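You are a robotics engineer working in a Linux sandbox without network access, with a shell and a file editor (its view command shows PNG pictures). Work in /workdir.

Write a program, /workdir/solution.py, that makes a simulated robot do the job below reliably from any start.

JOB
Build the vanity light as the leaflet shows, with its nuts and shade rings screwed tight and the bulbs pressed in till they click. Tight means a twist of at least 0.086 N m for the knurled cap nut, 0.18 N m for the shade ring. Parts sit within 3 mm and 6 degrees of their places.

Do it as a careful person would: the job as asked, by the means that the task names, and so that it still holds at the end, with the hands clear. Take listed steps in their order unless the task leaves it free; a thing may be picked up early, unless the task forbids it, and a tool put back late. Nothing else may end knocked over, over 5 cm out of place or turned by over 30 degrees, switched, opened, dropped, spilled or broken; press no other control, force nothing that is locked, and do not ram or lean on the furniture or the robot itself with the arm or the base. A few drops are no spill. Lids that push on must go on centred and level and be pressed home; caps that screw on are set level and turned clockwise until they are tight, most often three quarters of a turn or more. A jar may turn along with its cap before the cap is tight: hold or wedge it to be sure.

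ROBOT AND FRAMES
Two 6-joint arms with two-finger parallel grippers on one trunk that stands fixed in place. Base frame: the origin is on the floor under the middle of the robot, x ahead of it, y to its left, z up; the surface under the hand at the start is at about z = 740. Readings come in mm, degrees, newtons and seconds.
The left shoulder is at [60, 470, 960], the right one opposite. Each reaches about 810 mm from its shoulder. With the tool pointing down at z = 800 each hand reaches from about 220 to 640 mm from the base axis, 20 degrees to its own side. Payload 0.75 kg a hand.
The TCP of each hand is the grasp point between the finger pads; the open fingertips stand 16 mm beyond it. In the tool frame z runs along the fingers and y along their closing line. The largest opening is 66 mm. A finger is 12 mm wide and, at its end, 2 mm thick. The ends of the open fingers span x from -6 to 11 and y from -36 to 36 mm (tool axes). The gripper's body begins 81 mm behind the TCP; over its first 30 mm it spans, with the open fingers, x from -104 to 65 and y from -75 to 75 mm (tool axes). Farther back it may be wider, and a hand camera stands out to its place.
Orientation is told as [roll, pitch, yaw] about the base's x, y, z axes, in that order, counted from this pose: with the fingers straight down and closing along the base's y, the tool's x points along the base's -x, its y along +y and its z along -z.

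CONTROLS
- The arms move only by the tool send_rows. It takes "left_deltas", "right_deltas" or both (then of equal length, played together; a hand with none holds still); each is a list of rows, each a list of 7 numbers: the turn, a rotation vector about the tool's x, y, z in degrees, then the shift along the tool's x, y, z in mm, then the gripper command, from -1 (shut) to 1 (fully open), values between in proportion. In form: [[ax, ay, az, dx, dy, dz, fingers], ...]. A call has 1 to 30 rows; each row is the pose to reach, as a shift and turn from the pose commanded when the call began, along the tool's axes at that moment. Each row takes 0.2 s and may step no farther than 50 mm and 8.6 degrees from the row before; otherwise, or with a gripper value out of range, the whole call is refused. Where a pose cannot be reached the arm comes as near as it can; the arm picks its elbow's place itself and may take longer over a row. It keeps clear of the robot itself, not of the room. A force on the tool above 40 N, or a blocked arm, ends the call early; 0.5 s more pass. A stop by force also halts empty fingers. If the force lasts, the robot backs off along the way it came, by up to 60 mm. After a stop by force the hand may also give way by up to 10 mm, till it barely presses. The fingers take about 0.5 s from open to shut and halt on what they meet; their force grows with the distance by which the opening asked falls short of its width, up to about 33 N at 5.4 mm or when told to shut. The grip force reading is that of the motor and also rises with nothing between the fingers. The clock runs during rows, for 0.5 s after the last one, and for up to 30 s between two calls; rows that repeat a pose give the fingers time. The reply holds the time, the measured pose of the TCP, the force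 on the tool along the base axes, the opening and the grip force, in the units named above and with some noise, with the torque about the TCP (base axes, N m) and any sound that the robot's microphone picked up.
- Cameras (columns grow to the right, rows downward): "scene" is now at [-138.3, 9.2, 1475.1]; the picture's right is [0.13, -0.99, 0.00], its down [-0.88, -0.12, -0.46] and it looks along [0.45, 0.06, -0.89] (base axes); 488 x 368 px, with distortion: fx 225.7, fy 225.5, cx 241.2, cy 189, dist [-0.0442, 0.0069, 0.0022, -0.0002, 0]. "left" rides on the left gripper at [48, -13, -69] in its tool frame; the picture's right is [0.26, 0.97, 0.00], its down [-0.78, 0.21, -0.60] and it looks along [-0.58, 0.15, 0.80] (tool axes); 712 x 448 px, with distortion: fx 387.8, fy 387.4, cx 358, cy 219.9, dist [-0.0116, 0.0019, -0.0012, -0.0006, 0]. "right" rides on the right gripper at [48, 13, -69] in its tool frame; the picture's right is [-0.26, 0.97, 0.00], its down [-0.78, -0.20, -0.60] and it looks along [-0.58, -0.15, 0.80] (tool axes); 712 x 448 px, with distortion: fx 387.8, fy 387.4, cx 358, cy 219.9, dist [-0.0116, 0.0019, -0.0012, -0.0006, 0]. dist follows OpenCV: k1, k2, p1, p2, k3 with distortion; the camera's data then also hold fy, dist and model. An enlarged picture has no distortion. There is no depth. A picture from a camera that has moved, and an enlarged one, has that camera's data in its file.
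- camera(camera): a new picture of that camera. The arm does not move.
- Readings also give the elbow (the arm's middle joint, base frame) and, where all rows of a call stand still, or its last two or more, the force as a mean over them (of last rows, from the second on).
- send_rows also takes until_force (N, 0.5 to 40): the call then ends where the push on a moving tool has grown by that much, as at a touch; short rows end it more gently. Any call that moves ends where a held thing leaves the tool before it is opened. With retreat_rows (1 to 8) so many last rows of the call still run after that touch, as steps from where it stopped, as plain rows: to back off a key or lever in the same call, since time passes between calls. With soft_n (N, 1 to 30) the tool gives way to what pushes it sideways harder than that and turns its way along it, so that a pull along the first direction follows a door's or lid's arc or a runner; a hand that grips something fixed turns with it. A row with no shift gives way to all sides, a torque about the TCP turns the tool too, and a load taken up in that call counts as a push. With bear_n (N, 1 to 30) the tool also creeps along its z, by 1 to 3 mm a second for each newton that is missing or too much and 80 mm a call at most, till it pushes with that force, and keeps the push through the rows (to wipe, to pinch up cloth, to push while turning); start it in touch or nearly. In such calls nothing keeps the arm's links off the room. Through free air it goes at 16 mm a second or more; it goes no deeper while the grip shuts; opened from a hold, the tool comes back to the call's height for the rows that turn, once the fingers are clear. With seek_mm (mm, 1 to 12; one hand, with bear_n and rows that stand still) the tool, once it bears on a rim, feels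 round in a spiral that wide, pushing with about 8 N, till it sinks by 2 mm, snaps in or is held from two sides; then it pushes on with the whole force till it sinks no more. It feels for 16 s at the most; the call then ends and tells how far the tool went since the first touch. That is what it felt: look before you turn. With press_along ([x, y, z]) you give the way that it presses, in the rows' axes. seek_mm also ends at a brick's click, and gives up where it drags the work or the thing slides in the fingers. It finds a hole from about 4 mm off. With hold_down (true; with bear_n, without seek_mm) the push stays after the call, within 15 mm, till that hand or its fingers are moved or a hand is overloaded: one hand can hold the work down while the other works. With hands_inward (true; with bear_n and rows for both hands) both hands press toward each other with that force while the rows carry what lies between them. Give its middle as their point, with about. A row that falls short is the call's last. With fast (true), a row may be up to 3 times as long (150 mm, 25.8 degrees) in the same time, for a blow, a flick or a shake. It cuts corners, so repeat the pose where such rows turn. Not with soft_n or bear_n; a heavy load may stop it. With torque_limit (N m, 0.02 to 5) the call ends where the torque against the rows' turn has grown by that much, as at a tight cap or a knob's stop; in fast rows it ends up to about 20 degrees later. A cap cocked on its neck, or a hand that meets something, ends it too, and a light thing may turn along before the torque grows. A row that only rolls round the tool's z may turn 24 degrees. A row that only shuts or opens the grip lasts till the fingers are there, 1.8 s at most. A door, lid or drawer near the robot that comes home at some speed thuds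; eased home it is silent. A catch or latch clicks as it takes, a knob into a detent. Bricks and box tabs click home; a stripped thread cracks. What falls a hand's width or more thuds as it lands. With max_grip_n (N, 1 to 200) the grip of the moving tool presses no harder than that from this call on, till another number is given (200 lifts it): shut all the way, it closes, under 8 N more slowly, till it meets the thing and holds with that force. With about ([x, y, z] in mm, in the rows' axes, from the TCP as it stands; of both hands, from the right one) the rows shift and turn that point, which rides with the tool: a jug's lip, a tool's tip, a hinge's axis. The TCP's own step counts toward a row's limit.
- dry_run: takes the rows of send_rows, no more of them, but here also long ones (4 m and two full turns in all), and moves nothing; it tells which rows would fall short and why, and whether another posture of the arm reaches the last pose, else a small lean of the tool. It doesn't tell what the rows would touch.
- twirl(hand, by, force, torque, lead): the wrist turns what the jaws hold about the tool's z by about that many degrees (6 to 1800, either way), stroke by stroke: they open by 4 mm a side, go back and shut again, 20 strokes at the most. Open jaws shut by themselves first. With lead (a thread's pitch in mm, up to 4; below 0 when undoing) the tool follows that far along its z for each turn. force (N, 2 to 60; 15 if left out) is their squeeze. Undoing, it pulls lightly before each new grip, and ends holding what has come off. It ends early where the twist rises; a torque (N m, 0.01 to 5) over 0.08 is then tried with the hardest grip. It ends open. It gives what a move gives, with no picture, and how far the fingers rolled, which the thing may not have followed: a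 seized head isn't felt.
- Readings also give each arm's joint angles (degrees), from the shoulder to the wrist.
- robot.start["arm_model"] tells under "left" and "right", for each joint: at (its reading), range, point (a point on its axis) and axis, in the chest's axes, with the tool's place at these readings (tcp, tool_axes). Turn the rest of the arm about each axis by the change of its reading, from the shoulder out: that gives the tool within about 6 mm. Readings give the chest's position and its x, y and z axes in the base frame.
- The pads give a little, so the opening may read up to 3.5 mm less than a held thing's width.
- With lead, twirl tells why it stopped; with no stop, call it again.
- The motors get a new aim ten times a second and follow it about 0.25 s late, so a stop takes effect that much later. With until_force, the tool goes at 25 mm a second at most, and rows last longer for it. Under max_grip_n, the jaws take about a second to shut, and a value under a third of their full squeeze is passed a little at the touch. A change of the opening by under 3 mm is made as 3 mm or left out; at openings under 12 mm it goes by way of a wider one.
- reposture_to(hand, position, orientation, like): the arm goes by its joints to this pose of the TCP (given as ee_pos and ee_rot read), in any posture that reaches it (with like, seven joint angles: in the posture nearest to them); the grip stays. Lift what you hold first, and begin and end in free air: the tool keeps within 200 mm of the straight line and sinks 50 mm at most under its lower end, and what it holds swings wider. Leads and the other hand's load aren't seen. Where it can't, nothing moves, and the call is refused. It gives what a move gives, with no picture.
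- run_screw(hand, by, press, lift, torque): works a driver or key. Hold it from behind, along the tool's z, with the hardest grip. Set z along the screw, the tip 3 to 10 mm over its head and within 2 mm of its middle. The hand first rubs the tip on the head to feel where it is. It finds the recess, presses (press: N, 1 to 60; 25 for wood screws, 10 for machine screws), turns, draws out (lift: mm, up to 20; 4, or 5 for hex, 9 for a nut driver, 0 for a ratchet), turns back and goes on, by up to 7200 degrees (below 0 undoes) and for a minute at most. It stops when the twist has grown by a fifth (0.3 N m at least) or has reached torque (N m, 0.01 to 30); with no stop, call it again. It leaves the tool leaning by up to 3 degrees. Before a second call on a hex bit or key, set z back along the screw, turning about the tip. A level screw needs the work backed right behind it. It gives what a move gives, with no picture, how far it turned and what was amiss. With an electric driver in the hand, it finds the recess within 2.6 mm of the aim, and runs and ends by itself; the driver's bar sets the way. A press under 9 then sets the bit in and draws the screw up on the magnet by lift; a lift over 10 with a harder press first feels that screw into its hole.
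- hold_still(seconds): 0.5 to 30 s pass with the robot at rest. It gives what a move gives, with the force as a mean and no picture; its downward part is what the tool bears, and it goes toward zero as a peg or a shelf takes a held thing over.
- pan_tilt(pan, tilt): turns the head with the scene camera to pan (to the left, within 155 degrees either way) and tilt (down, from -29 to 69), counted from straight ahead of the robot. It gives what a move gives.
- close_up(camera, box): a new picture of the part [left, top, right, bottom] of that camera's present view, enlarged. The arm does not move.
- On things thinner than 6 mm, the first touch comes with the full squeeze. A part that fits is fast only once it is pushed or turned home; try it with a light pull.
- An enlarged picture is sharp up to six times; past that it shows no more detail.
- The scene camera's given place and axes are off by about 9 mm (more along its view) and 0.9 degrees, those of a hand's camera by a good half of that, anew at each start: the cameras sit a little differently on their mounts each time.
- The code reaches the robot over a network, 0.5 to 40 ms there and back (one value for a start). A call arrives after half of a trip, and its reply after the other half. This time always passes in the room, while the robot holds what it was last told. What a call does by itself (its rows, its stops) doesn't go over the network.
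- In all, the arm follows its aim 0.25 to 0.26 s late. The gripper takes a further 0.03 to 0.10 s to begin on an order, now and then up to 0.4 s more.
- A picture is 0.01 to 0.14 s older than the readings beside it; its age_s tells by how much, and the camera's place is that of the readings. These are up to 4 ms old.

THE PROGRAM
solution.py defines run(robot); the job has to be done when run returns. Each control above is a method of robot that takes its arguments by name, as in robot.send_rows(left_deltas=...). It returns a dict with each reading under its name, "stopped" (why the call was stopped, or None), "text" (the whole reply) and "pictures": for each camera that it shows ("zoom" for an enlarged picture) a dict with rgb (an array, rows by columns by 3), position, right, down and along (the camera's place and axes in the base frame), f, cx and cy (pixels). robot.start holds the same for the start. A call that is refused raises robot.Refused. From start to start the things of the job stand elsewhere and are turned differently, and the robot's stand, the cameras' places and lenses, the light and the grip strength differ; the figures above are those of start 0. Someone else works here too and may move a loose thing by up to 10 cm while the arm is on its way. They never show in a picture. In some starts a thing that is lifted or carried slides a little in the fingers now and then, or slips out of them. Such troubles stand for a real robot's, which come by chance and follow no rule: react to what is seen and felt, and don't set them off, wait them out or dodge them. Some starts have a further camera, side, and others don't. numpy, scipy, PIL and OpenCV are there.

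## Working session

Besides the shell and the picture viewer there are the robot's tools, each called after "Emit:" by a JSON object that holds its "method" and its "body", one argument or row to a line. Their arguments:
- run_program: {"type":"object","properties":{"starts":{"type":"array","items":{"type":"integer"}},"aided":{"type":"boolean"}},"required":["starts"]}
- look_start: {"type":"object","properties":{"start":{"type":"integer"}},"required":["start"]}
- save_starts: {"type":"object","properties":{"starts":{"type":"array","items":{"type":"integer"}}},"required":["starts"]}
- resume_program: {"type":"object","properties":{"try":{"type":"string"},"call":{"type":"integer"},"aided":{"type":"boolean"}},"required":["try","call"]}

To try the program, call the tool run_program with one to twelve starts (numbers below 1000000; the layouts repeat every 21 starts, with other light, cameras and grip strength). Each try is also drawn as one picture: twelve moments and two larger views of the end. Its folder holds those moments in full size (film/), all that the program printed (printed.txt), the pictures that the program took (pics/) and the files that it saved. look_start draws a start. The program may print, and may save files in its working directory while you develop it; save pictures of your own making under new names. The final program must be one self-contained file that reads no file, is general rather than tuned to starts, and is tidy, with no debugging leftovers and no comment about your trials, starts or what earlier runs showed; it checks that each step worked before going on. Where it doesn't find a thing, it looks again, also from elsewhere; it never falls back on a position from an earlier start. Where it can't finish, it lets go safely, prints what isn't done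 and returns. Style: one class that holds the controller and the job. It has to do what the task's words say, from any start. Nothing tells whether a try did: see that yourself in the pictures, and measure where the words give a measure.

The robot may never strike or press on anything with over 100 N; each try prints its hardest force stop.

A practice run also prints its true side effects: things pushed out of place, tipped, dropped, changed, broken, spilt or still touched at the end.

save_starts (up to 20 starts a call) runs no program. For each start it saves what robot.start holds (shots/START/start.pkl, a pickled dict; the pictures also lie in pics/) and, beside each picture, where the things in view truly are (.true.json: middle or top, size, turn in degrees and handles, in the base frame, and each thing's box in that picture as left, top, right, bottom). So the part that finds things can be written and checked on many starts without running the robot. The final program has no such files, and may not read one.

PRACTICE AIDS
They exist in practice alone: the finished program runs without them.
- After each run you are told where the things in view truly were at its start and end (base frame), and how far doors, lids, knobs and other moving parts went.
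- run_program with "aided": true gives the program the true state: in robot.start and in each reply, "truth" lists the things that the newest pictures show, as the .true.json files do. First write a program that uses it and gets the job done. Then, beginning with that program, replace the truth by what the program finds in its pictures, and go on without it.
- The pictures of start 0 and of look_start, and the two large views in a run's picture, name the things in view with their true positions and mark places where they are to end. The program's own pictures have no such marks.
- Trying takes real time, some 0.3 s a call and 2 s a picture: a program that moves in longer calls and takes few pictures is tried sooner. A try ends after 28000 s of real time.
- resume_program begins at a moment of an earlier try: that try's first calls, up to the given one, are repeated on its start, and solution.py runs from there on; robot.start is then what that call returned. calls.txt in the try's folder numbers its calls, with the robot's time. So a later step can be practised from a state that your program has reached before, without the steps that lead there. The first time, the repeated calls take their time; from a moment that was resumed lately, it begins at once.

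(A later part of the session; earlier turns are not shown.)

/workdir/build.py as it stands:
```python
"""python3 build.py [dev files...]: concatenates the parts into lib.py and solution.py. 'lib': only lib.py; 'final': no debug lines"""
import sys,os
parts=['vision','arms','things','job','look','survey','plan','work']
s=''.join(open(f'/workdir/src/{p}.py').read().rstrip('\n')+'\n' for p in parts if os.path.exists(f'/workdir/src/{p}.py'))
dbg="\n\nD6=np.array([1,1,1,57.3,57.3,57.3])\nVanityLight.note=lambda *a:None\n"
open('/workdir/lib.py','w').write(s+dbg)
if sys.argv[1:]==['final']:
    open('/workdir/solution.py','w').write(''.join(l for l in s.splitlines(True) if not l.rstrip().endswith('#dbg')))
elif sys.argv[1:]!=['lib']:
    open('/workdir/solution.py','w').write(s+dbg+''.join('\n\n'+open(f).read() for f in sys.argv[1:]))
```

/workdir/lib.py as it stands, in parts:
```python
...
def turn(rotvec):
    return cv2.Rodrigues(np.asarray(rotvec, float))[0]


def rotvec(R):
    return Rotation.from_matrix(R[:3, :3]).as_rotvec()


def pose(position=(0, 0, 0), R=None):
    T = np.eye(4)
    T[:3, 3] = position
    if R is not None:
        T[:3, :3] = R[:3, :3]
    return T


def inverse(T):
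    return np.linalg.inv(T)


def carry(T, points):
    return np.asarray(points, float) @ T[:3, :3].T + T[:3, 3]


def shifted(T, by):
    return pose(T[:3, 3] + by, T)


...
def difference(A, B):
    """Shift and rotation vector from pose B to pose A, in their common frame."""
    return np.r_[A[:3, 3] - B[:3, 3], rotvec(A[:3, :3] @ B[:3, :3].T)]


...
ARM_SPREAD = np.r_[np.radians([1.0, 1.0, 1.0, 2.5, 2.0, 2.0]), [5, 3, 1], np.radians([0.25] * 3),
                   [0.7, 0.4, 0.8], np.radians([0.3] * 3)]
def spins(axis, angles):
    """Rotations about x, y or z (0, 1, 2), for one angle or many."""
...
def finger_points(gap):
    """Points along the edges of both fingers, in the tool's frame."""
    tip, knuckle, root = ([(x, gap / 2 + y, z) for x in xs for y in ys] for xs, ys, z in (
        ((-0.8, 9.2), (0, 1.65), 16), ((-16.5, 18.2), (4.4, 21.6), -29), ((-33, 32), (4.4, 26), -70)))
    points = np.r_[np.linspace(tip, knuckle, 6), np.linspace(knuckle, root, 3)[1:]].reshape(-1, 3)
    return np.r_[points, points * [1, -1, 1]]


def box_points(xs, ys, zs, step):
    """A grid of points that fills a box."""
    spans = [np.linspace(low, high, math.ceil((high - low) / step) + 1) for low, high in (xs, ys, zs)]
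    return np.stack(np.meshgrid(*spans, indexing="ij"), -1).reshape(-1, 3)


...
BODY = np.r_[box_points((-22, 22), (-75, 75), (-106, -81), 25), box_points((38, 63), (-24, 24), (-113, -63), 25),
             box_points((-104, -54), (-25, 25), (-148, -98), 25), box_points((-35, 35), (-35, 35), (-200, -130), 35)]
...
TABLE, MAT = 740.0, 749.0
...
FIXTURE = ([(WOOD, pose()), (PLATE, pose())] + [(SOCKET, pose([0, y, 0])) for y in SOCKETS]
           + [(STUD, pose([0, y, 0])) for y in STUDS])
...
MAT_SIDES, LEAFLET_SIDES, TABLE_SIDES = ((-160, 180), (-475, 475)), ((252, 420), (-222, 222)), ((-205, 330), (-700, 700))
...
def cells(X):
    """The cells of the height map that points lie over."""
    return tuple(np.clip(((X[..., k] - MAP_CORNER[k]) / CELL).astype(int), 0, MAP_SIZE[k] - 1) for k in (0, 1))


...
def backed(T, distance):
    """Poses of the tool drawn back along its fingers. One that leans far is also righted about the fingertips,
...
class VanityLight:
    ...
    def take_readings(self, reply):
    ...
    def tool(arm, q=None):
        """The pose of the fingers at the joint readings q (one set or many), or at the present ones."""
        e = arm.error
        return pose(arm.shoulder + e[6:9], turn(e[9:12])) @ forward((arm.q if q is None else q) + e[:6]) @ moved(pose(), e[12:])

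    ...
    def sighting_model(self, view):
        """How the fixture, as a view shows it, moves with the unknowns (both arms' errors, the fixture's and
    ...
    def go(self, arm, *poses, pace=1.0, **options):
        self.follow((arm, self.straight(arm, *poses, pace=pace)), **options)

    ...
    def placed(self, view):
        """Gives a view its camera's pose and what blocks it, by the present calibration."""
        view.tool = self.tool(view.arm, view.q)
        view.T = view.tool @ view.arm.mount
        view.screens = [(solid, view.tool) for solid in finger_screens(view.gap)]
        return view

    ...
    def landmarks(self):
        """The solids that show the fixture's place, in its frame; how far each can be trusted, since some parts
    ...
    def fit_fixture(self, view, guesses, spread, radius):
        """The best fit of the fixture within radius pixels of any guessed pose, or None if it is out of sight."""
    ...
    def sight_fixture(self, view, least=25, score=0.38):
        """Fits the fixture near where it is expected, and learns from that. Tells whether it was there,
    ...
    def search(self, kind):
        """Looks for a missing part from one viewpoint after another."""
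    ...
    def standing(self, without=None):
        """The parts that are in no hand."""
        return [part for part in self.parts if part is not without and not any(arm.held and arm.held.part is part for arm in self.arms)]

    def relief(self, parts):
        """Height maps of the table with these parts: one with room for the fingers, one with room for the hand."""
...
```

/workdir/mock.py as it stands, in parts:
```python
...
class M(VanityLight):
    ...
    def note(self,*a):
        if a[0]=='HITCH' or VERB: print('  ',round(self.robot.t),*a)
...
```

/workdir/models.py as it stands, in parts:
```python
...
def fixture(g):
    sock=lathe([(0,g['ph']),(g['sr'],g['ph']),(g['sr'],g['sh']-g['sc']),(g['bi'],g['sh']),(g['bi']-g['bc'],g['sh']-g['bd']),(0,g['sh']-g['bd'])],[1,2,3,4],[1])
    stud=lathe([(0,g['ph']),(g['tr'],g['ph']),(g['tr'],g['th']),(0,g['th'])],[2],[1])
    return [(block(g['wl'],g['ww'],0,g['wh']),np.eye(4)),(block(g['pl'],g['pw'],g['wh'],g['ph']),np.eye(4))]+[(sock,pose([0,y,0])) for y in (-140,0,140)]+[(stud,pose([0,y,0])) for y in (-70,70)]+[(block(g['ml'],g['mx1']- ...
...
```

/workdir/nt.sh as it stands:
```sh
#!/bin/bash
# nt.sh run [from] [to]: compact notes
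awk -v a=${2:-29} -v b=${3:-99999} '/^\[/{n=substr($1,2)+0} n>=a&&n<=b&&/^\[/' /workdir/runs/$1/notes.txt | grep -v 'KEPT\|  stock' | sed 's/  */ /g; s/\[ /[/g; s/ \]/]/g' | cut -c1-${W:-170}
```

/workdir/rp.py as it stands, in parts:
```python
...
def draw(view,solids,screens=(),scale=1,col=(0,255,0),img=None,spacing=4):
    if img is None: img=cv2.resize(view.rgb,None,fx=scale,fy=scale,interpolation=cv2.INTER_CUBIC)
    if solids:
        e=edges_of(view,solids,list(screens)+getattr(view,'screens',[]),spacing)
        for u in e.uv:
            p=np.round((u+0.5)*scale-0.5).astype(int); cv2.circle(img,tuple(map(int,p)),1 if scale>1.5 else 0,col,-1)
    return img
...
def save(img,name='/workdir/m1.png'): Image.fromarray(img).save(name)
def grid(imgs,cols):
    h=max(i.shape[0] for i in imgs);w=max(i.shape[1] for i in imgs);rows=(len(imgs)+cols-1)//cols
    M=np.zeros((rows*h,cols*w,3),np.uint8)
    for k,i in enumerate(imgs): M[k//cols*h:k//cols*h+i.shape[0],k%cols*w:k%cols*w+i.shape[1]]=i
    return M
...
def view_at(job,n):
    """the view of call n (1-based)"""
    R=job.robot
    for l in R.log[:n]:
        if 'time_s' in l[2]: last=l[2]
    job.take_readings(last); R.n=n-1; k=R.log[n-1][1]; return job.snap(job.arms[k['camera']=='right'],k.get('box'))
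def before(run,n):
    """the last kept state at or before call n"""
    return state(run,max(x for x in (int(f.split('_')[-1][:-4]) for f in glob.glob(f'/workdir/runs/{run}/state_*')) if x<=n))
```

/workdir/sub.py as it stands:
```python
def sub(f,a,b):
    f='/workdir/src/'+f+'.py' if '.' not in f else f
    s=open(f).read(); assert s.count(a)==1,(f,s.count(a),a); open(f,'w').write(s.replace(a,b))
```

```bash
cd /workdir && cat rp.py; grep "calib\|not seen" runs/027_start105/notes.txt | head -24 | cut -c1-130
```

```text
"""dev: replay of logged runs with lib.py"""
import pickle,json,glob,os,sys,time
from lib import *
from PIL import Image
np.set_printoptions(precision=2,suppress=True,linewidth=200)
D6=np.array([1,1,1,57.3,57.3,57.3])
def fill(r): return {**r,'pictures':{c:{**p,'rgb':np.array(Image.open(p['file']).convert('RGB'))} for c,p in r['pictures'].items()}}
class Replay:
    class Refused(Exception): pass
    def __init__(self,run):
        self.run=run; s,self.log=pickle.load(open(f'/workdir/runs/{run}/log.pkl','rb')); self.n=0
        files=sorted(glob.glob(f'/workdir/runs/{run}/pics/*.png'),key=lambda f:int(os.path.basename(f).split('_')[0]))
        for c,p in s['pictures'].items(): p['file']=[f for f in files if f.endswith(f'_{c}.png')][0]
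        files=[f for f in files if f not in [p['file'] for p in s['pictures'].values()]]
        self.start=fill(s)
        for l in self.log:
            for c,p in l[2]['pictures'].items():
                while not files[0].endswith(f'_{c}.png'): files.pop(0)
                p['file']=files.pop(0)
    def __getattr__(self,name):
        def call(**k):
            n,kk,r,st=self.log[self.n]; self.n+=1
            assert n==name,(self.n,n,name)
            return fill(r)
        return call
def views(run):
    """job and all views of a run, by call number"""
    R=Replay(run); job=VanityLight(R); V={}
    for i,(n,k,r,st) in enumerate(R.log):
        if 'time_s' in r: job.take_readings(r)
        if n in('camera','close_up') and k['camera'] in('left','right'):
            R.n=i; arm=job.arms[k['camera']=='right']; V[i+1]=job.snap(arm,k.get('box')); V[i+1].zoom=n=='close_up'; V[i+1].n=i+1
    T={}
    for r in [R.start]+[l[2] for l in R.log]:
        for t in r.get('truth',[]): T[(t['name'],tuple(np.round(np.array(t['centre'])/4)))]=t
    return job,V,list(T.values())
def fixture_of(truth):
    g=np.mean([t['centre'] for t in truth if 'gasket' in t['name']],0); return pose([g[0]-130,g[1]-125,749])
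def draw(view,solids,screens=(),scale=1,col=(0,255,0),img=None,spacing=4):
    if img is None: img=cv2.resize(view.rgb,None,fx=scale,fy=scale,interpolation=cv2.INTER_CUBIC)
    if solids:
        e=edges_of(view,solids,list(screens)+getattr(view,'screens',[]),spacing)
        for u in e.uv:
            p=np.round((u+0.5)*scale-0.5).astype(int); cv2.circle(img,tuple(map(int,p)),1 if scale>1.5 else 0,col,-1)
    return img
def crop(view,img,X,size,scale=1):
    u=((project(view,np.array(X,float))+.5)*scale).astype(int); p=np.pad(img,((size,size),(size,size),(0,0))); u=np.clip(u,0,np.array(img.shape[1::-1]))
    return p[u[1]+size//2:u[1]+size//2+size,u[0]+size//2:u[0]+size//2+size]
def save(img,name='/workdir/m1.png'): Image.fromarray(img).save(name)
def grid(imgs,cols):
    h=max(i.shape[0] for i in imgs);w=max(i.shape[1] for i in imgs);rows=(len(imgs)+cols-1)//cols
    M=np.zeros((rows*h,cols*w,3),np.uint8)
    for k,i in enumerate(imgs): M[k//cols*h:k//cols*h+i.shape[0],k%cols*w:k%cols*w+i.shape[1]]=i
    return M
def state(run,n,cls=None):
    """the job as it was after call n, with a robot that replays the log from there"""
    R=Replay(run); R.n=n; cls=cls or VanityLight; job=cls.__new__(cls); vars(job).update(pickle.load(open(f'/workdir/runs/{run}/state_{n}.pkl','rb'))); job.robot=R; job.reply=R.log[n-1][2]; job.note=print
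    return job
def view_at(job,n):
    """the view of call n (1-based)"""
    R=job.robot
    for l in R.log[:n]:
        if 'time_s' in l[2]: last=l[2]
    job.take_readings(last); R.n=n-1; k=R.log[n-1][1]; return job.snap(job.arms[k['camera']=='right'],k.get('box'))
def before(run,n):
    """the last kept state at or before call n"""
    return state(run,max(x for x in (int(f.split('_')[-1][:-4]) for f in glob.glob(f'/workdir/runs/{run}/state_*')) if x<=n))
[30 10.1]     calib 0.89 n381 chi 3 [18.83 18.1  -1.13 -2.91  3.03  0.  ] fixture [28.72 27.84  0.42]
[30 10.1]     calib 0.84 n175 chi 3 [ -5.94 -11.45  -0.25   1.31   2.29   1.71] fixture [-0.72 -3.72  0.25]
[30 10.1]     calib 0.82 n127 chi 0 [ 2.33 -0.38  0.67 -0.05  0.17  0.14] fixture [ 0.69 -0.33 -0.23]
[33 36.9]     calib 0.75 n378 chi 8 [ 0.18  4.88 -2.28 -0.87 -0.28 -0.57] fixture [-2.11  5.08  0.34]
[38 42.5]     calib 0.74 n146 chi 5 [-0.31 -2.44  1.82  0.13 -0.13  0.33] fixture [ 1.56 -2.19 -0.24]
[58 65.1]     calib 0.40 n227 chi 29 [ -1.   -25.92  -5.95   1.21  -3.23   0.21] fixture [ -9.98 -20.53  -1.11]
[66 71.6]     fixture not seen 0.30 n403
[68 73.7]     calib 0.56 n301 chi 10 [1.07 3.66 0.53 0.62 0.17 0.21] fixture [-1.48  3.42  0.56]
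[70 75.4]     fixture not seen 0.34 n299
[79 90.1]     fixture not seen 0.28 n406
[90 106.0]     fixture not seen 0.25 n363
[100 121.2]     fixture not seen 0.25 n184
[126 158.8]     calib 0.52 n325 chi 91 [ 7.67 13.06  8.64 -0.8  -0.81 -1.34] fixture [ 9.28 11.99 -1.71]
[133 168.4]     calib 0.64 n215 chi 40 [-6.03  5.62  3.27  0.34  1.38  1.88] fixture [-10.36   2.29   2.39]
[143 180.8]     calib 0.61 n158 chi 10 [ 5.14 -6.67 -0.88 -0.19 -0.26 -0.45] fixture [ 5.75 -3.62 -0.31]
[153 195.5]     calib 0.77 n169 chi 10 [-4.83 -0.21  0.61  0.06  0.09 -1.49] fixture [-2.87  0.08 -1.24]
[182 260.2]     calib 0.74 n254 chi 6 [-2.83  0.46 -0.17  0.42  0.31 -0.81] fixture [-1.15  0.37 -0.8 ]
[215 297.6]     calib 0.80 n183 chi 1 [ 0.72  0.49  0.23  0.24  0.06 -0.28] fixture [ 0.35  0.5  -0.26]
[227 310.8]     calib 0.80 n123 chi 1 [-0.89 -0.44  0.05 -0.22  0.15  0.07] fixture [-0.67 -0.37 -0.01]
[248 359.3]     calib 0.75 n155 chi 5 [-3.27  2.39  0.17 -0.02  0.14  0.71] fixture [-2.36  2.14  0.62]
[266 395.1]     calib 0.72 n243 chi 1 [-1.64  0.75  0.09  0.06  0.11  0.53] fixture [-0.88  0.66  0.48]
[290 420.8]     calib 0.68 n157 chi 6 [-0.71  1.32  2.4  -0.04  0.57 -0.07] fixture [-0.04  1.15  0.16]
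[304 441.0]     calib 0.81 n190 chi 1 [ 0.41 -0.9   0.05  0.06 -0.26 -0.04] fixture [ 0.44 -0.51 -0.03]
[325 467.8]     calib 0.73 n120 chi 3 [ 0.4  -0.72 -0.51  0.25 -0.19 -0.47] fixture [ 0.02 -0.23 -0.1 ]
```

```bash
cd /workdir && cat > v1.py <<'E'
from rp import *
run='027_start105'; ims=[]
for n in (58,66,68,70):
    job=before(run,n-1); v=view_at(job,n); im=draw(v,[(s,job.fixture@T) for s,T in FIXTURE],job.landmarks()[2],col=(255,0,0))
    job.sight_fixture(v); im=draw(v,[(s,job.fixture@T) for s,T in FIXTURE],job.landmarks()[2],img=im); ims.append(im); print(n,job.fixture[:3,3],np.degrees(rotvec(job.fixture)[2]))
save(grid(ims,2))
E
rm -f m1.png; python3 v1.py
```

```text
    calib 0.41 n232 chi 31 [ -0.77 -25.74  -6.17   1.42  -3.11   0.26] fixture [ -9.44 -20.32  -0.98]
58 [437.94 138.57 749.  ] -0.0234733566406052
    fixture not seen 0.30 n403
66 [437.4  138.36 749.  ] -0.1598211433994091
    calib 0.56 n303 chi 10 [1.09 3.56 0.55 0.64 0.18 0.21] fixture [-1.49  3.36  0.56]
68 [435.91 141.72 749.  ] 0.3983247025671545
    fixture not seen 0.34 n299
70 [435.92 141.79 749.  ] 0.3953676267610623
```

View /workdir/m1.png

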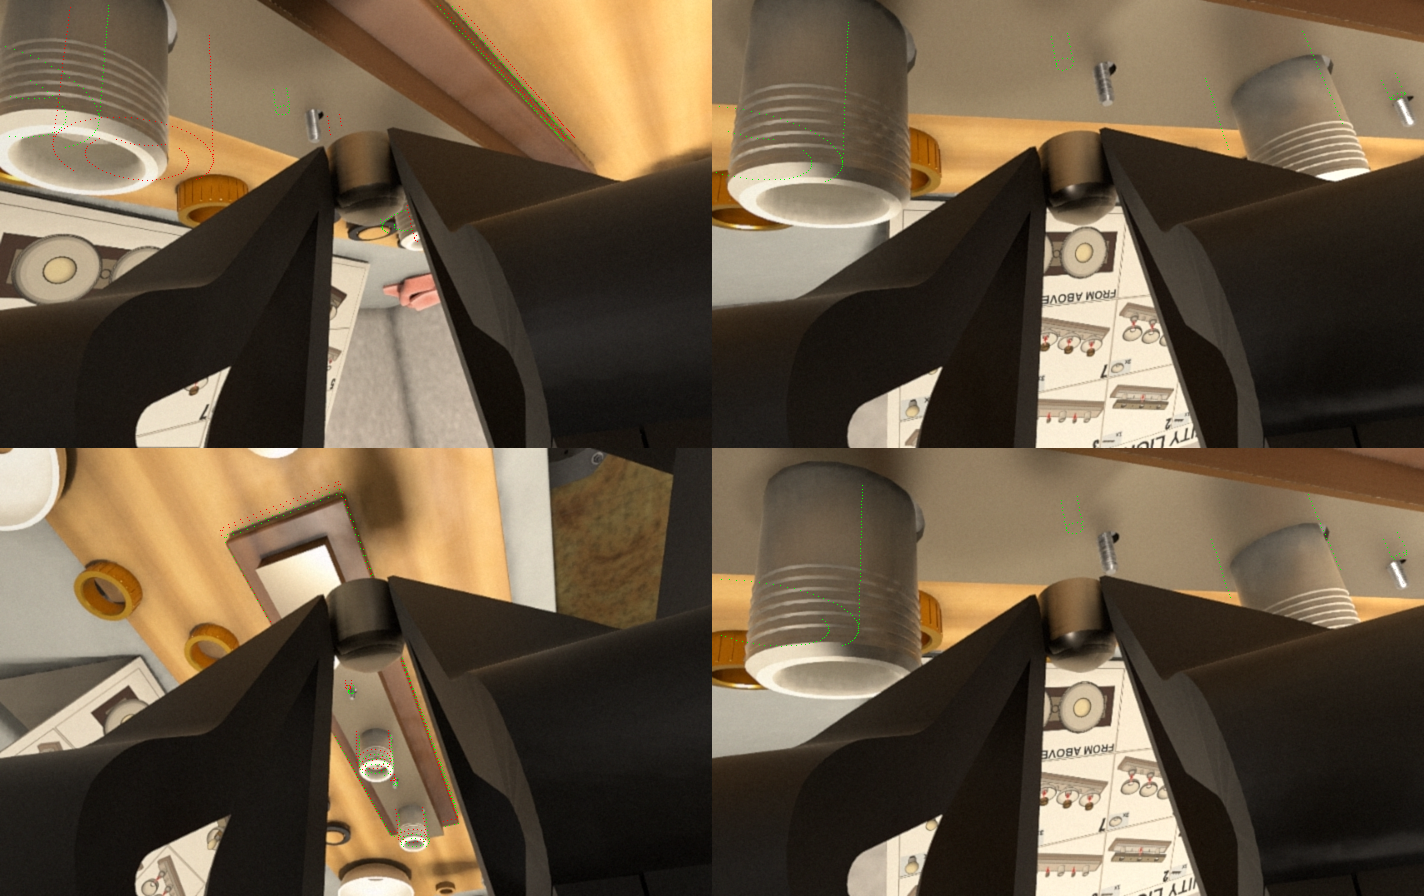

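```bash
cd /workdir
python3 - <<'E'
import glob,re,numpy as np
R=[]
for f in sorted(glob.glob('runs/02[47]_*/notes.txt')):
    for l in open(f):
        m=re.search(r'\[(\d+) .*calib ([\d.]+) n(\d+) chi (\d+)',l)
        if m: R.append((f[5:17],int(m[1]),float(m[2]),int(m[3]),int(m[4])))
s=np.array([r[2] for r in R]); print(len(R),np.histogram(s,[0,.4,.45,.5,.55,.6,.65,.7,.8,1])[0])
print([r for r in R if r[2]<.56]); print([r for r in R if r[4]>22 and r[2]>=.56])
E
grep -c "fixture not seen" runs/02[47]_*/notes.txt | tr '\n' ' '; grep -h "fixture not seen" runs/02[47]_*/notes.txt | sed 's/  */ /g;s/fixture not seen//' | tr '\n' ';'
```

```text
904 [  0  14  24  83 111 123  81 327 141]
[('024_start63/', 412, 0.55, 184, 1), ('024_start63/', 442, 0.48, 189, 1), ('024_start63/', 467, 0.47, 222, 1), ('024_start63/', 528, 0.55, 222, 1), ('024_start63/', 558, 0.44, 215, 0), ('024_start63/', 608, 0.55, 301, 3), ('024_start63/', 616, 0.48, 121, 2), ('024_start66/', 368, 0.55, 407, 2), ('024_start66/', 449, 0.54, 308, 0), ('024_start66/', 480, 0.51, 246, 6), ('024_start66/', 488, 0.55, 204, 1), ('024_start66/', 506, 0.51, 217, 0), ('024_start66/', 525, 0.52, 360, 1), ('024_start66/', 533, 0.54, 260, 2), ('024_start66/', 554, 0.45, 339, 0), ('024_start69/', 500, 0.48, 212, 0), ('024_start69/', 507, 0.55, 184, 1), ('024_start69/', 543, 0.54, 275, 1), ('024_start69/', 571, 0.54, 278, 1), ('024_start69/', 585, 0.52, 183, 2), ('024_start69/', 614, 0.52, 258, 1), ('024_start69/', 640, 0.52, 199, 1), ('024_start71/', 419, 0.53, 216, 1), ('024_start71/', 445, 0.53, 274, 1), ('024_start71/', 475, 0.52, 240, 1), ('024_start71/', 529, 0.4, 264, 4), ('024_start71/', 563, 0.53, 218, 1), ('024_start71/', 602, 0.53, 228, 0), ('024_start72/', 509, 0.43, 416, 4), ('024_start72/', 518, 0.53, 378,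 1), ('024_start72/', 537, 0.48, 232, 1), ('024_start72/', 571, 0.51, 188, 1), ('024_start72/', 609, 0.52, 187, 0), ('024_start72/', 647, 0.52, 183, 0), ('024_start72/', 669, 0.51, 187, 0), ('024_start72/', 707, 0.52, 188, 0), ('024_start72/', 745, 0.52, 188, 0), ('024_start72/', 783, 0.51, 188, 0), ('024_start72/', 821, 0.52, 190, 0), ('024_start72/', 859, 0.52, 189, 0), ('024_start72/', 881, 0.52, 191, 0), ('024_start72/', 919, 0.52, 195, 0), ('024_start74/', 289, 0.43, 229, 48), ('024_start74/', 391, 0.53, 234, 3), ('024_start74/', 406, 0.5, 406, 2), ('024_start74/', 437, 0.46, 316, 1), ('024_start74/', 444, 0.53, 298, 4), ('024_start74/', 465, 0.49, 423, 1), ('024_start74/', 517, 0.46, 278, 1), ('024_start74/', 532, 0.44, 338, 0), ('024_start74/', 539, 0.44, 250, 3), ('024_start74/', 554, 0.55, 260, 3), ('024_start74/', 634, 0.54, 274, 2), ('024_start74/', 642, 0.42, 234, 1), ('024_start82/', 433, 0.52, 266, 2), ('024_start82/', 438, 0.48, 239, 2), ('024_start82/', 466, 0.53, 256, 1), ('024_start82/', 486, 0.49, 305, 10), ('024_start82/', 517, 0.47, 236, 3), ('024_start82/', 545, 0.51, 164, 0), ('024_start82/', 554, 0.52, 190, 1), ('024_start82/', 647, 0.5, 150, 1), ('027_start105', 58, 0.4, 227, 29), ('027_start105', 126, 0.52, 325, 91), ('027_start105', 541, 0.51, 304, 6), ('027_start105', 551, 0.49, 156, 3), ('027_start105', 581, 0.54, 172, 8), ('027_start105', 593, 0.5, 365, 2), ('027_start105', 598, 0.51, 180, 5), ('027_start105', 654, 0.48, 236, 0), ('027_start105', 676, 0.52, 240, 14), ('027_start105', 684, 0.46, 402, 14), ('027_start105', 703, 0.55, 192, 2), ('027_start105', 787, 0.55, 284, 5), ('027_start109', 391, 0.53, 304, 2), ('027_start109', 432, 0.55, 292, 2), ('027_start109', 437, 0.46, 190, 2), ('027_start109', 445, 0.51, 177, 0), ('027_start109', 471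, 0.49, 246, 1), ('027_start109', 477, 0.54, 243, 4), ('027_start109', 553, 0.47, 223, 4), ('027_start109', 639, 0.53, 297, 1), ('027_start111', 214, 0.5, 199, 6), ('027_start111', 416, 0.53, 317, 1), ('027_start111', 467, 0.41, 191, 1), ('027_start111', 511, 0.55, 217, 2), ('027_start111', 546, 0.5, 393, 6), ('027_start111', 552, 0.51, 150, 5), ('027_start111', 562, 0.55, 358, 2), ('027_start111', 582, 0.52, 224, 2), ('027_start111', 608, 0.46, 183, 1), ('027_start111', 658, 0.54, 321, 0), ('027_start112', 375, 0.53, 142, 0), ('027_start112', 405, 0.42, 194, 2), ('027_start112', 455, 0.51, 228, 4), ('027_start112', 476, 0.52, 387, 0), ('027_start112', 492, 0.43, 279, 2), ('027_start112', 520, 0.55, 239, 1), ('027_start112', 545, 0.43, 349, 2), ('027_start112', 550, 0.45, 157, 3), ('027_start112', 557, 0.52, 169, 0), ('027_start112', 575, 0.51, 189, 2), ('027_start112', 628, 0.54, 221, 1), ('027_start112', 660, 0.55, 206, 1), ('027_start113', 459, 0.49, 165, 3), ('027_start113', 474, 0.51, 214, 1), ('027_start113', 500, 0.52, 260, 2), ('027_start113', 505, 0.49, 184, 3), ('027_start113', 534, 0.5, 228, 0), ('027_start113', 587, 0.55, 210, 2), ('027_start113', 612, 0.52, 144, 1), ('027_start113', 626, 0.5, 172, 1), ('027_start113', 644, 0.5, 183, 0), ('027_start113', 717, 0.51, 125, 0), ('027_start114', 453, 0.53, 68, 6), ('027_start114', 472, 0.43, 294, 2), ('027_start114', 504, 0.53, 210, 0), ('027_start114', 515, 0.53, 259, 2), ('027_start114', 520, 0.52, 193, 2), ('027_start114', 561, 0.51, 312, 3), ('027_start114', 576, 0.55, 372, 1), ('027_start114', 612, 0.54, 99, 0), ('027_start114', 647, 0.55, 189, 1), ('027_start115', 95, 0.55, 460, 13), ('027_start115', 134, 0.55, 358, 5), ('027_start115', 433, 0.54, 202, 0), ('027_start115', 458, 0.52, 289, 1), ('027_start115',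 487, 0.45, 406, 6), ('027_start115', 496, 0.53, 208, 2), ('027_start115', 530, 0.55, 209, 1), ('027_start115', 557, 0.54, 196, 3), ('027_start115', 573, 0.53, 519, 6), ('027_start115', 581, 0.53, 520, 14), ('027_start124', 364, 0.54, 203, 3), ('027_start124', 380, 0.48, 265, 0), ('027_start124', 405, 0.53, 293, 1), ('027_start124', 413, 0.53, 263, 2), ('027_start124', 418, 0.41, 218, 2), ('027_start124', 489, 0.51, 220, 2), ('027_start124', 525, 0.54, 187, 0), ('027_start124', 566, 0.55, 253, 0), ('027_start124', 589, 0.53, 268, 1)]
[('024_start63/', 133, 0.95, 168, 27), ('027_start105', 133, 0.64, 215, 40)]
runs/024_start63/notes.txt:1 runs/024_start66/notes.txt:0 runs/024_start67/notes.txt:0 runs/024_start69/notes.txt:0 runs/024_start71/notes.txt:0 runs/024_start72/notes.txt:0 runs/024_start74/notes.txt:0 runs/024_start82/notes.txt:0 runs/027_start105/notes.txt:5 runs/027_start109/notes.txt:0 runs/027_start111/notes.txt:0 runs/027_start112/notes.txt:0 runs/027_start113/notes.txt:0 runs/027_start114/notes.txt:0 runs/027_start115/notes.txt:0 runs/027_start124/notes.txt:0 [53 66.4]  0.32 n190;[66 71.6]  0.30 n403;[70 75.4]  0.34 n299;[79 90.1]  0.28 n406;[90 106.0]  0.25 n363;[100 121.2]  0.25 n184;
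```

```bash
cd /workdir && W=150 ./nt.sh 027_start109 116 136 | grep -v "KEPT\|hidden"; echo; W=150 ./nt.sh 027_start109 552 566 | grep -v "KEPT\|hidden";  W=150 ./nt.sh 027_start109 584 590 | grep -v "KEPT\|hidden"; W=150 ./nt.sh 027_start109 612 618 | grep -v "KEPT\|hidden"
```

```text
[116 189.4] grip 16.0 [3.52 -3.14 41.64] twist 0.203 turned 2416
[117 190.2] grip 16.0 [3.07 -3.09 41.54] twist 0.221 turned 2416
[119 192.7] PICK nut right cost 33.7 grip 46 [634.98 -56.96 748.47] lean 37 d 584 q456 [-7. 33. -133.] to [321.21 -14.48]
[121 197.8] UNSURE [0.16 0.24 0.77 0.31 -0.75 0.07]
[124 199.7] part 0.71 0.71 n83 [-4.6 0.09 0.53] axis [1. -0. 0.04] z 749.0
[125 201.2] STOPPED send_rows stopped in row 3 (right hand): the force on the tool passed its limit at 40 N (the readings are from after the stop); th
[125 201.2] HITCH a move was cut short: stopped in row 3 (right hand): the force on the tool passed its limit at 40 N (the readings are from after the
[125 201.2] PICK nut right cost 38.9 grip 47 [630.38 -56.87 749.] lean 38 d 582 q456 [-10. 32. 50.] to [321.21 -14.48]
[126 204.3] UNSURE [0. 2.13 -0.28 -0.37 -0.16 0.02]
[129 206.1] part 0.66 0.66 n85 [-2.03 -0.09 1.06] axis [1. 0.01 0.04] z 750.1
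[130 207.7] STOPPED send_rows stopped in row 3 (right hand): the force on the tool passed its limit at 40 N (the readings are from after the stop); th
[130 207.7] HITCH a move was cut short: stopped in row 3 (right hand): the force on the tool passed its limit at 40 N (the readings are from after the
[130 207.7] PICK nut right cost 41.9 grip 49 [628.34 -56.97 750.07] lean 43 d 580 q456 [-37. 34. 71.] to [321.21 -14.48]
[131 209.2] UNSURE [-0.05 1.96 0.41 -0.77 -0.57 0.7]
[134 211.1] part 0.77 0.77 n62 [1.78 0.01 -0.68] axis [1. -0. 0.05] z 749.4
[135 212.5] settle [-0.48 -0.67 -4.78 0.08 0.29 -0.47]
[136 213.3] settle [-1.76 -1.12 -4.55 -0.55 0.52 0.12]

[553 821.4] calib 0.47 n223 chi 4 [-0.43 0.43 -1.45 -0.25 0.28 -0.39] fixture [0.13 0.09 -0.24]
[553 821.4] POST ring -140.0 left lean 3 d 591 q456 [-2. 83. -25.]
[554 822.8] settle [0.56 -0.25 1.78 -0. -0.12 -0.12]
[555 824.5] grip 43.7 [3.36 -1.63 67.36] twist 0.024 turned 1076
[556 825.2] grip 43.7 [3.25 -1.74 67.45] twist 0.403 turned 1076
[557 826.0] grip 43.7 [3.12 -1.89 67.45] twist 0.523 turned 1076
[559 828.5] PICK bulb left cost 4.8 grip 3 [348.72 677.44 750.83] lean 47 d 504 q456 [-27. 92. -25.] to -140.0
[560 832.6] STOPPED send_rows stopped in row 17 (left hand): the force on the tool passed its limit at 40 N (the readings are from after the stop); th
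[560 832.6] HITCH a move was cut short: stopped in row 17 (left hand): the force on the tool passed its limit at 40 N (the readings are from after the
[560 832.6] PICK bulb left cost 5.2 grip 3 [408.91 696.28 749.63] lean 45 d 334 q456 [75. 47. 36.] to -140.0
[561 835.5] UNSURE [0.1 1.36 -0.3 -1.44 -0.24 1.16]
[564 837.3] part 0.75 0.83 n110 [15.66 -1.11 0.82] axis [-0.1 -0.97 0.23] z 750.4
[565 838.9] settle [-1.04 0.22 -1.36 0.32 0.48 -0.24]
[566 840.3] gap 43.3 high 1.0
[584 861.6] > send_rows heard: snap
[584 861.6] press 16 [1.17 -1.98 -1.93 -1.18 -0.92 0.02] [3.8, -3.9, 18.5]
[587 864.3] seat 0.68 0.79 n83 [-3.42 -0.03 68.54] tilt 3.8 want 68.2
[587 864.3] TRUE [438.0, 12.0, 854.0] tilt 0 est-true [0.9 -0.4 0.5]
[587 864.3] PICK bulb left cost 8.0 grip 3 [348.69 677.49 750.83] lean 52 d 481 q456 [-39. 87. 8.] to 0.0
[588 868.7] STOPPED send_rows stopped in row 17 (left hand): the force on the tool passed its limit at 40 N (the readings are from after the stop); th
[588 868.7] HITCH a move was cut short: stopped in row 17 (left hand): the force on the tool passed its limit at 40 N (the readings are from after the
[588 868.7] PICK bulb left cost 8.7 grip 7 [506.88 735.63 749.09] lean 32 d 532 q456 [34. 63. 14.] to 140.0
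[589 870.7] UNSURE [0.12 0.63 0.76 -0.36 -0.66 0.5]
[612 897.5] > send_rows heard: snap
[612 897.5] press 16 [4.02 -1.46 -2.78 -0.52 -1.45 0.05] [0.6, 0.7, 23.9]
[615 900.4] seat 0.58 0.91 n51 [-0.01 -0.01 68.74] tilt 0.2 want 68.2
[615 900.4] TRUE [441.0, 292.0, 854.0] tilt 0 est-true [2.7 -0.3 0.8]
[615 900.4] PICK bulb left cost 8.9 grip 3 [348.77 677.47 750.83] lean 52 d 539 q456 [-19. 106. -55.] to 0.0
[616 903.4] STOPPED send_rows stopped in row 11 (left hand): the force on the tool passed its limit at 40 N (the readings are from after the stop); th
[616 903.4] HITCH a move was cut short: stopped in row 11 (left hand): the force on the tool passed its limit at 40 N (the readings are from after the
[616 903.4] PICK bulb left cost 11.1 grip 8 [348.77 677.47 750.83] lean 12 d 418 q456 [-13. 54. -36.] to 0.0
[617 904.6] UNSURE [-0.26 0.88 1.05 -0.11 -1.13 -0.31]
```

```bash
cd /workdir && cat > st.py <<'E'
from rp import *
run=sys.argv[1]
for n in map(int,sys.argv[2:]):
    job=before(run,n-1); R=job.robot; name,k,r,st=R.log[n-1]; job.take_readings(r)
    for arm in job.arms:
        if arm.name+'_deltas' in k:
            T=job.tool(arm); g=job.relief(job.standing()); X=carry(T,BODY); d=g.tight[cells(X)]-X[:,2]; F=carry(T,finger_points(arm.gap)); e=g.tight[cells(F)]-F[:,2]
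            print(n,arm.name,'tcp',T[:3,3].round(),'z',T[:3,2],'x',T[:3,0],'wrist',(T[:3,3]-200*T[:3,2]).round(),'q',np.degrees(arm.q).round(),'elbow',r[arm.name+'_elbow'],'F',r[arm.name+'_force'],'\n   body',d.max().round(),BODY[d.argmax()].round(),X[d.argmax()].round(),'fingers',e.max().round(),F[e.argmax()].round(),r['text'][:0])
E
python3 st.py 027_start109 125 130 560 588 616; grep "STOPPED.*40 N" runs/027_start109/notes.txt | cut -c150-420; ls runs/027_start109/film | tr '\n' ' '
```

```text
125 right tcp [623. -63. 768.] z [ 0.54  0.3  -0.79] x [ 0.84 -0.17  0.51] wrist [ 515. -122.  926.] q [  37.   63.   50.  -11.   30. -129.] elbow [294.0, -290.8, 1040.8] F [18.0, 12.9, -2.5] 
   body -27.0 [-104.    0.  -98.] [483. -75. 792.] fingers -4.0 [624. -81. 753.] 
130 right tcp [628. -64. 773.] z [ 0.54  0.3  -0.79] x [-0.84  0.16 -0.51] wrist [ 520. -125.  930.] q [37. 63. 48. -9. 30. 49.] elbow [296.1, -291.9, 1039.9] F [14.9, 11.4, -0.3] 
   body -33.0 [ 63. -24. -63.] [541. -95. 782.] fingers -1.0 [629. -74. 750.] 
560 left tcp [393. 739. 839.] z [-0.07 -0.62 -0.79] x [-0.15 -0.77  0.62] wrist [406. 862. 996.] q [ 49.  45.  71. -23.  97. -26.] elbow [225.9, 663.0, 1129.0] F [-6.0, -7.1, -0.7] 
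   body -111.0 [-104.   25.  -98.] [390. 883. 851.] fingers -43.0 [362. 734. 825.] 
588 left tcp [372. 742. 826.] z [ 0.14 -0.63 -0.77] x [-0.56 -0.69  0.46] wrist [343. 867. 979.] q [ 55.  41.  84. -31.  87.   8.] elbow [196.9, 668.0, 1147.9] F [-2.5, -4.3, -0.7] 
   body -102.0 [-104.   25.  -98.] [396. 884. 842.] fingers -18.0 [349. 743. 800.] 
616 left tcp [400. 740. 839.] z [-0.24 -0.56 -0.8 ] x [ 0.24 -0.83  0.51] wrist [448. 852. 998.] q [ 45.  49.  63. -16. 104. -53.] elbow [247.0, 658.8, 1110.9] F [4.2, 4.0, -0.5] 
   body -116.0 [-104.  -25.  -98.] [421. 883. 856.] fingers -57.0 [367. 730. 836.] 
he commanded pose is now the measured one
he commanded pose is now the measured one
he commanded pose is now the measured one
he commanded pose is now the measured one
he commanded pose is now the measured one
00_0s.png 01_54s.png 02_77s.png 03_114s.png 04_169s.png 05_235s.png 06_299s.png 07_418s.png 08_574s.png 09_746s.png 10_833s.png 11_938s.png 
```

View /workdir/runs/027_start109/film.png

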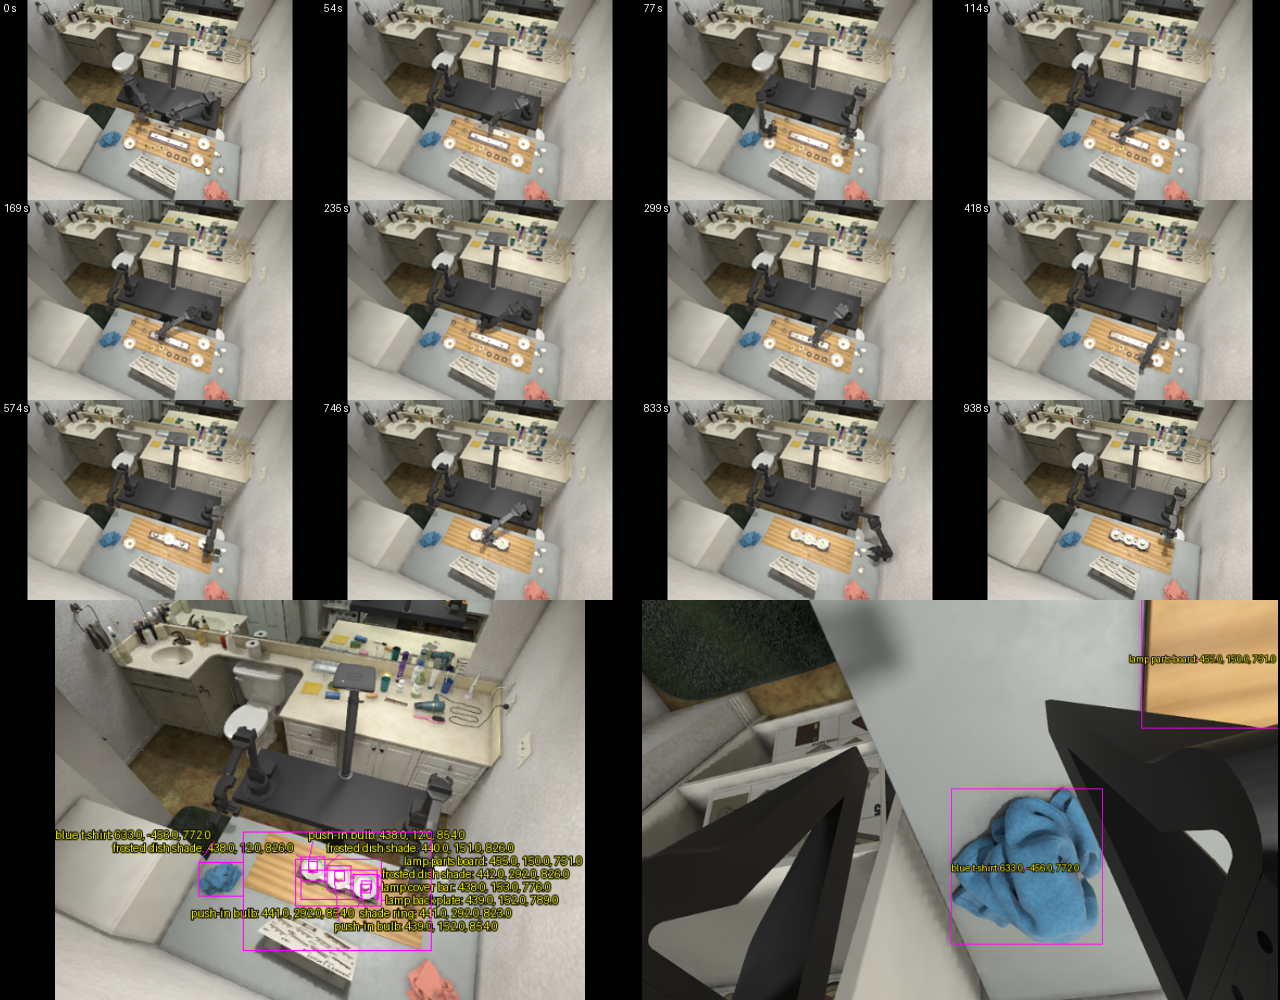

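```bash
cd /workdir
python3 - <<'E'
from sub import sub
sub('things','''BESIDE_MAT = ((-110, 130), (525, 590))''','''BESIDE_MAT, WALL_SIDES, WALL_TOP = ((-110, 130), (525, 590)), ((-500, 600), (735, 1200)), 1300.0''')
sub('things','''The leaflet stands behind the mat.''','''The leaflet stands behind the mat,
# and a wall runs along the table's left side.''')
sub('plan','''        for (xs, ys), z in [(MAT_SIDES, MAT)] + [(((x, back), width), MAT + 1.8 * (x - front)) for x in range(front, back - 20, 8)]:
''','''        leaflet = [(((x, back), width), MAT + 1.8 * (x - front)) for x in range(front, back - 20, 8)]
        for (xs, ys), z in [(MAT_SIDES, MAT), (WALL_SIDES, WALL_TOP)] + leaflet:
''')
sub('work','''        self.go(arm, backed(T, 32), above, pace=0.5)''','''        self.go(arm, backed(T, 32), above, pace=0.25)''')
# ease up till it has collapsed
sub('work','''        for count in range(1, 13):
            gone = carry(self.tool(arm), point) - start
            self.note('      ease', gone)  #dbg
            if gone[2] > 10.5:
''','''        for count in range(1, 17):
            gone = carry(self.tool(arm), point) - start
            self.note('      ease', gone, arm.gap)  #dbg
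            if gone[2] > (10.5 if arm.gap < 45 else 24):
''')
# seat check
sub('work','''        seen = fit.score > 0.45
''','''        seen = fit.worth > 0.48 or (fit.worth > 0.3 and fit.score > 0.75 if slot.kind == "gasket" else fit.score > 0.45)
''')
sub('look','''            guesses += [pose([0, slot.y, 72.5], turn(0.44 * R[:, 0])) for R in spins(2, np.arange(8) * math.pi / 4)]
''','''            guesses += [pose([0, slot.y, 72.5], turn(tilt * R[:, 0])) for tilt in (0.38, 0.68) for R in spins(2, np.arange(12) * math.pi / 6)]
''')
sub('survey','''for view in fresh) > least:''','''for view in fresh) > 0.6:''')
# fixture fit
sub('job','''    def calibrate(self, view, fit):
        """An iterated Kalman step: corrects the arm's errors and the fixture's place by a fit of the fixture."""
        seen, total, blur = inverse(view.tool) @ fit.T, np.zeros(42), 2 * np.linalg.inv(fit.information + 1e-6 * np.eye(6))
        self.doubt[:36, :36] += np.diag(np.kron([view.arm.side > 0, view.arm.side < 0], 0.03 * ARM_SPREAD) ** 2)
        J, scatter = self.sighting_model(view)
        miss = difference(self.fixture, fit.T)
        surprise = miss @ np.linalg.solve(J @ self.doubt @ J.T + scatter + blur, miss)
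        if surprise > 25:
''','''    def surprise(self, view, fit):
        """How unlikely a fit of the fixture is by what is known, as a chi-square."""
        (J, scatter), miss = self.sighting_model(view), difference(self.fixture, fit.T)
        return miss @ np.linalg.solve(J @ self.doubt @ J.T + scatter + blur_of(fit), miss)

    def calibrate(self, view, fit):
        """An iterated Kalman step: corrects the arm's errors and the fixture's place by a fit of the fixture."""
        seen, total, miss = inverse(view.tool) @ fit.T, np.zeros(42), difference(self.fixture, fit.T)
        self.doubt[:36, :36] += np.diag(np.kron([view.arm.side > 0, view.arm.side < 0], 0.03 * ARM_SPREAD) ** 2)
        surprise = self.surprise(view, fit)  #dbg
        if self.surprise(view, fit) > 25:
''')
sub('job','J @ self.doubt @ J.T + scatter + blur)','J @ self.doubt @ J.T + scatter + blur_of(fit))')
sub('vision','''def spread_of(shift, degrees):''','''def blur_of(fit):
    """The covariance of a fitted pose."""
    return 2 * np.linalg.inv(fit.information + 1e-6 * np.eye(6))


def spread_of(shift, degrees):''')
sub('look','''        """Fits the fixture near where it is expected, and learns from that. Tells whether it was there,
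        or None if too little of it is in sight."""''','''        """Fits the fixture where it is expected, or else round about, and learns from that. Tells whether it
        was there, or None if too little of it is in sight."""''')
sub('look','''        if fit.score < score:
''','''        if fit.score < 0.58:
            guesses = [shifted(self.fixture, shift) for shift in box_points((-18, 18), (-24, 24), (0, 0), 6)]
            other = self.fit_fixture(view, guesses, spread + spread_of([6, 6, 3], 1), 22)
            fit = other if other and other.score > fit.score + 0.1 and other.count > max(least, 0.6 * fit.count) else fit
        if fit.score < (max(score, 0.55) if self.surprise(view, fit) > 16 else score):
''')
E
python3 build.py lib; cat > fx.py <<'E'
from rp import *
import copy
rng=np.random.default_rng(0); res=[]
for run in sys.argv[1:]:
    ns=[(int(m[1]),float(m[2])) for l in open(f'runs/{run}/notes.txt') if (m:=re.search(r'\[(\d+) .*calib ([\d.]+) n',l)) and int(m[1])>31]
    for n,s in ns[::3]:
        job=before(run,n-1); v=view_at(job,n); L=[]; job.note=lambda *a:L.append(a)
        keep=lambda:(job.fixture.copy(),job.mat.copy(),job.doubt.copy(),[a.error.copy() for a in job.arms],[p.T for p in job.parts])
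        def back(k):
            job.fixture,job.mat,job.doubt=k[0].copy(),k[1].copy(),k[2].copy()
            for a,e in zip(job.arms,k[3]): a.error=e.copy()
            for p,T in zip(job.parts,k[4]): p.T=T
            job.placed(v)
        k=keep(); t=time.time(); r0=job.sight_fixture(v); t0=time.time()-t
        if not r0: res.append((run[-3:],n,s,'base',r0)); print(res[-1]); continue
        c=carry(inverse(job.fixture),v.tool[:3,3]); c=np.array([0,np.clip(c[1],-140,140),60]); ref=carry(inverse(v.tool)@job.fixture,c)
        back(k); a=rng.uniform(0,6.28); job.fixture=shifted(job.fixture,np.array([math.cos(a),math.sin(a),0])*rng.uniform(5,16)); t=time.time()
        r=job.sight_fixture(v); e=np.linalg.norm(carry(inverse(v.tool)@job.fixture,c)-ref)
        res.append((run[-3:],n,s,r,round(e,1),round(time.time()-t,1),t0))
        if r and e>2.5: print(res[-1],L[-1][0])
R=[x for x in res if x[3]!='base']
print(len(R),'good',sum(bool(x[3]) and x[4]<=2.5 for x in R),'wrong',sum(bool(x[3]) and x[4]>2.5 for x in R),'refused',sum(x[3] is False for x in R),'hidden',sum(x[3] is None for x in R),'t',np.mean([x[5] for x in R]),'t0',np.mean([x[6] for x in R]),max(x[6] for x in R))
E
python3 v1.py; (python3 fx.py 027_start109 027_start111 027_start112 > /tmp/a.txt &  python3 fx.py 027_start113 027_start115 027_start124 > /tmp/b.txt; wait); cat /tmp/a.txt /tmp/b.txt | cut -c1-130
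```

```text
    calib 0.55 n261 chi 11 [  3.25 -10.24   0.92  -0.01   0.48   0.01] fixture [-1.3  -4.33 -0.28]
58 [446.07 154.55 749.  ] 0.6766196702657324
    fixture not seen 0.41 n327
66 [437.4  138.36 749.  ] -0.1598211433994091
    calib 0.56 n303 chi 10 [1.09 3.56 0.55 0.64 0.18 0.21] fixture [-1.49  3.36  0.56]
68 [435.91 141.72 749.  ] 0.3983247025671545
    fixture not seen 0.34 n299
70 [435.92 141.79 749.  ] 0.3953676267610623
('112', 340, 0.7, True, np.float64(3.8), 0.1, 0.1393909454345703)     calib 0.62 n128 chi 95
('112', 375, 0.53, True, np.float64(3.8), 1.1, 1.1579339504241943)     calib 0.56 n254 chi 73
47 good 29 wrong 2 refused 16 hidden 0 t 0.9170212765957445 t0 0.44723442767528776 1.5545377731323242
('113', 102, 0.75, 'base', None)
('113', 223, 0.68, True, np.float64(4.8), 0.1, 0.10455584526062012)     calib 0.75 n97 chi 3
('115', 280, 0.77, True, np.float64(11.3), 0.1, 0.06819391250610352)     calib 0.63 n136 chi 2
('124', 75, 0.73, True, np.float64(23.6), 0.8, 0.10290026664733887)     calib 0.82 n88 chi 301
('124', 231, 0.78, True, np.float64(9.3), 0.9, 0.06173992156982422)     calib 0.59 n155 chi 276
49 good 32 wrong 4 refused 13 hidden 0 t 0.7918367346938776 t0 0.4201413222721645 1.5917143821716309
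```

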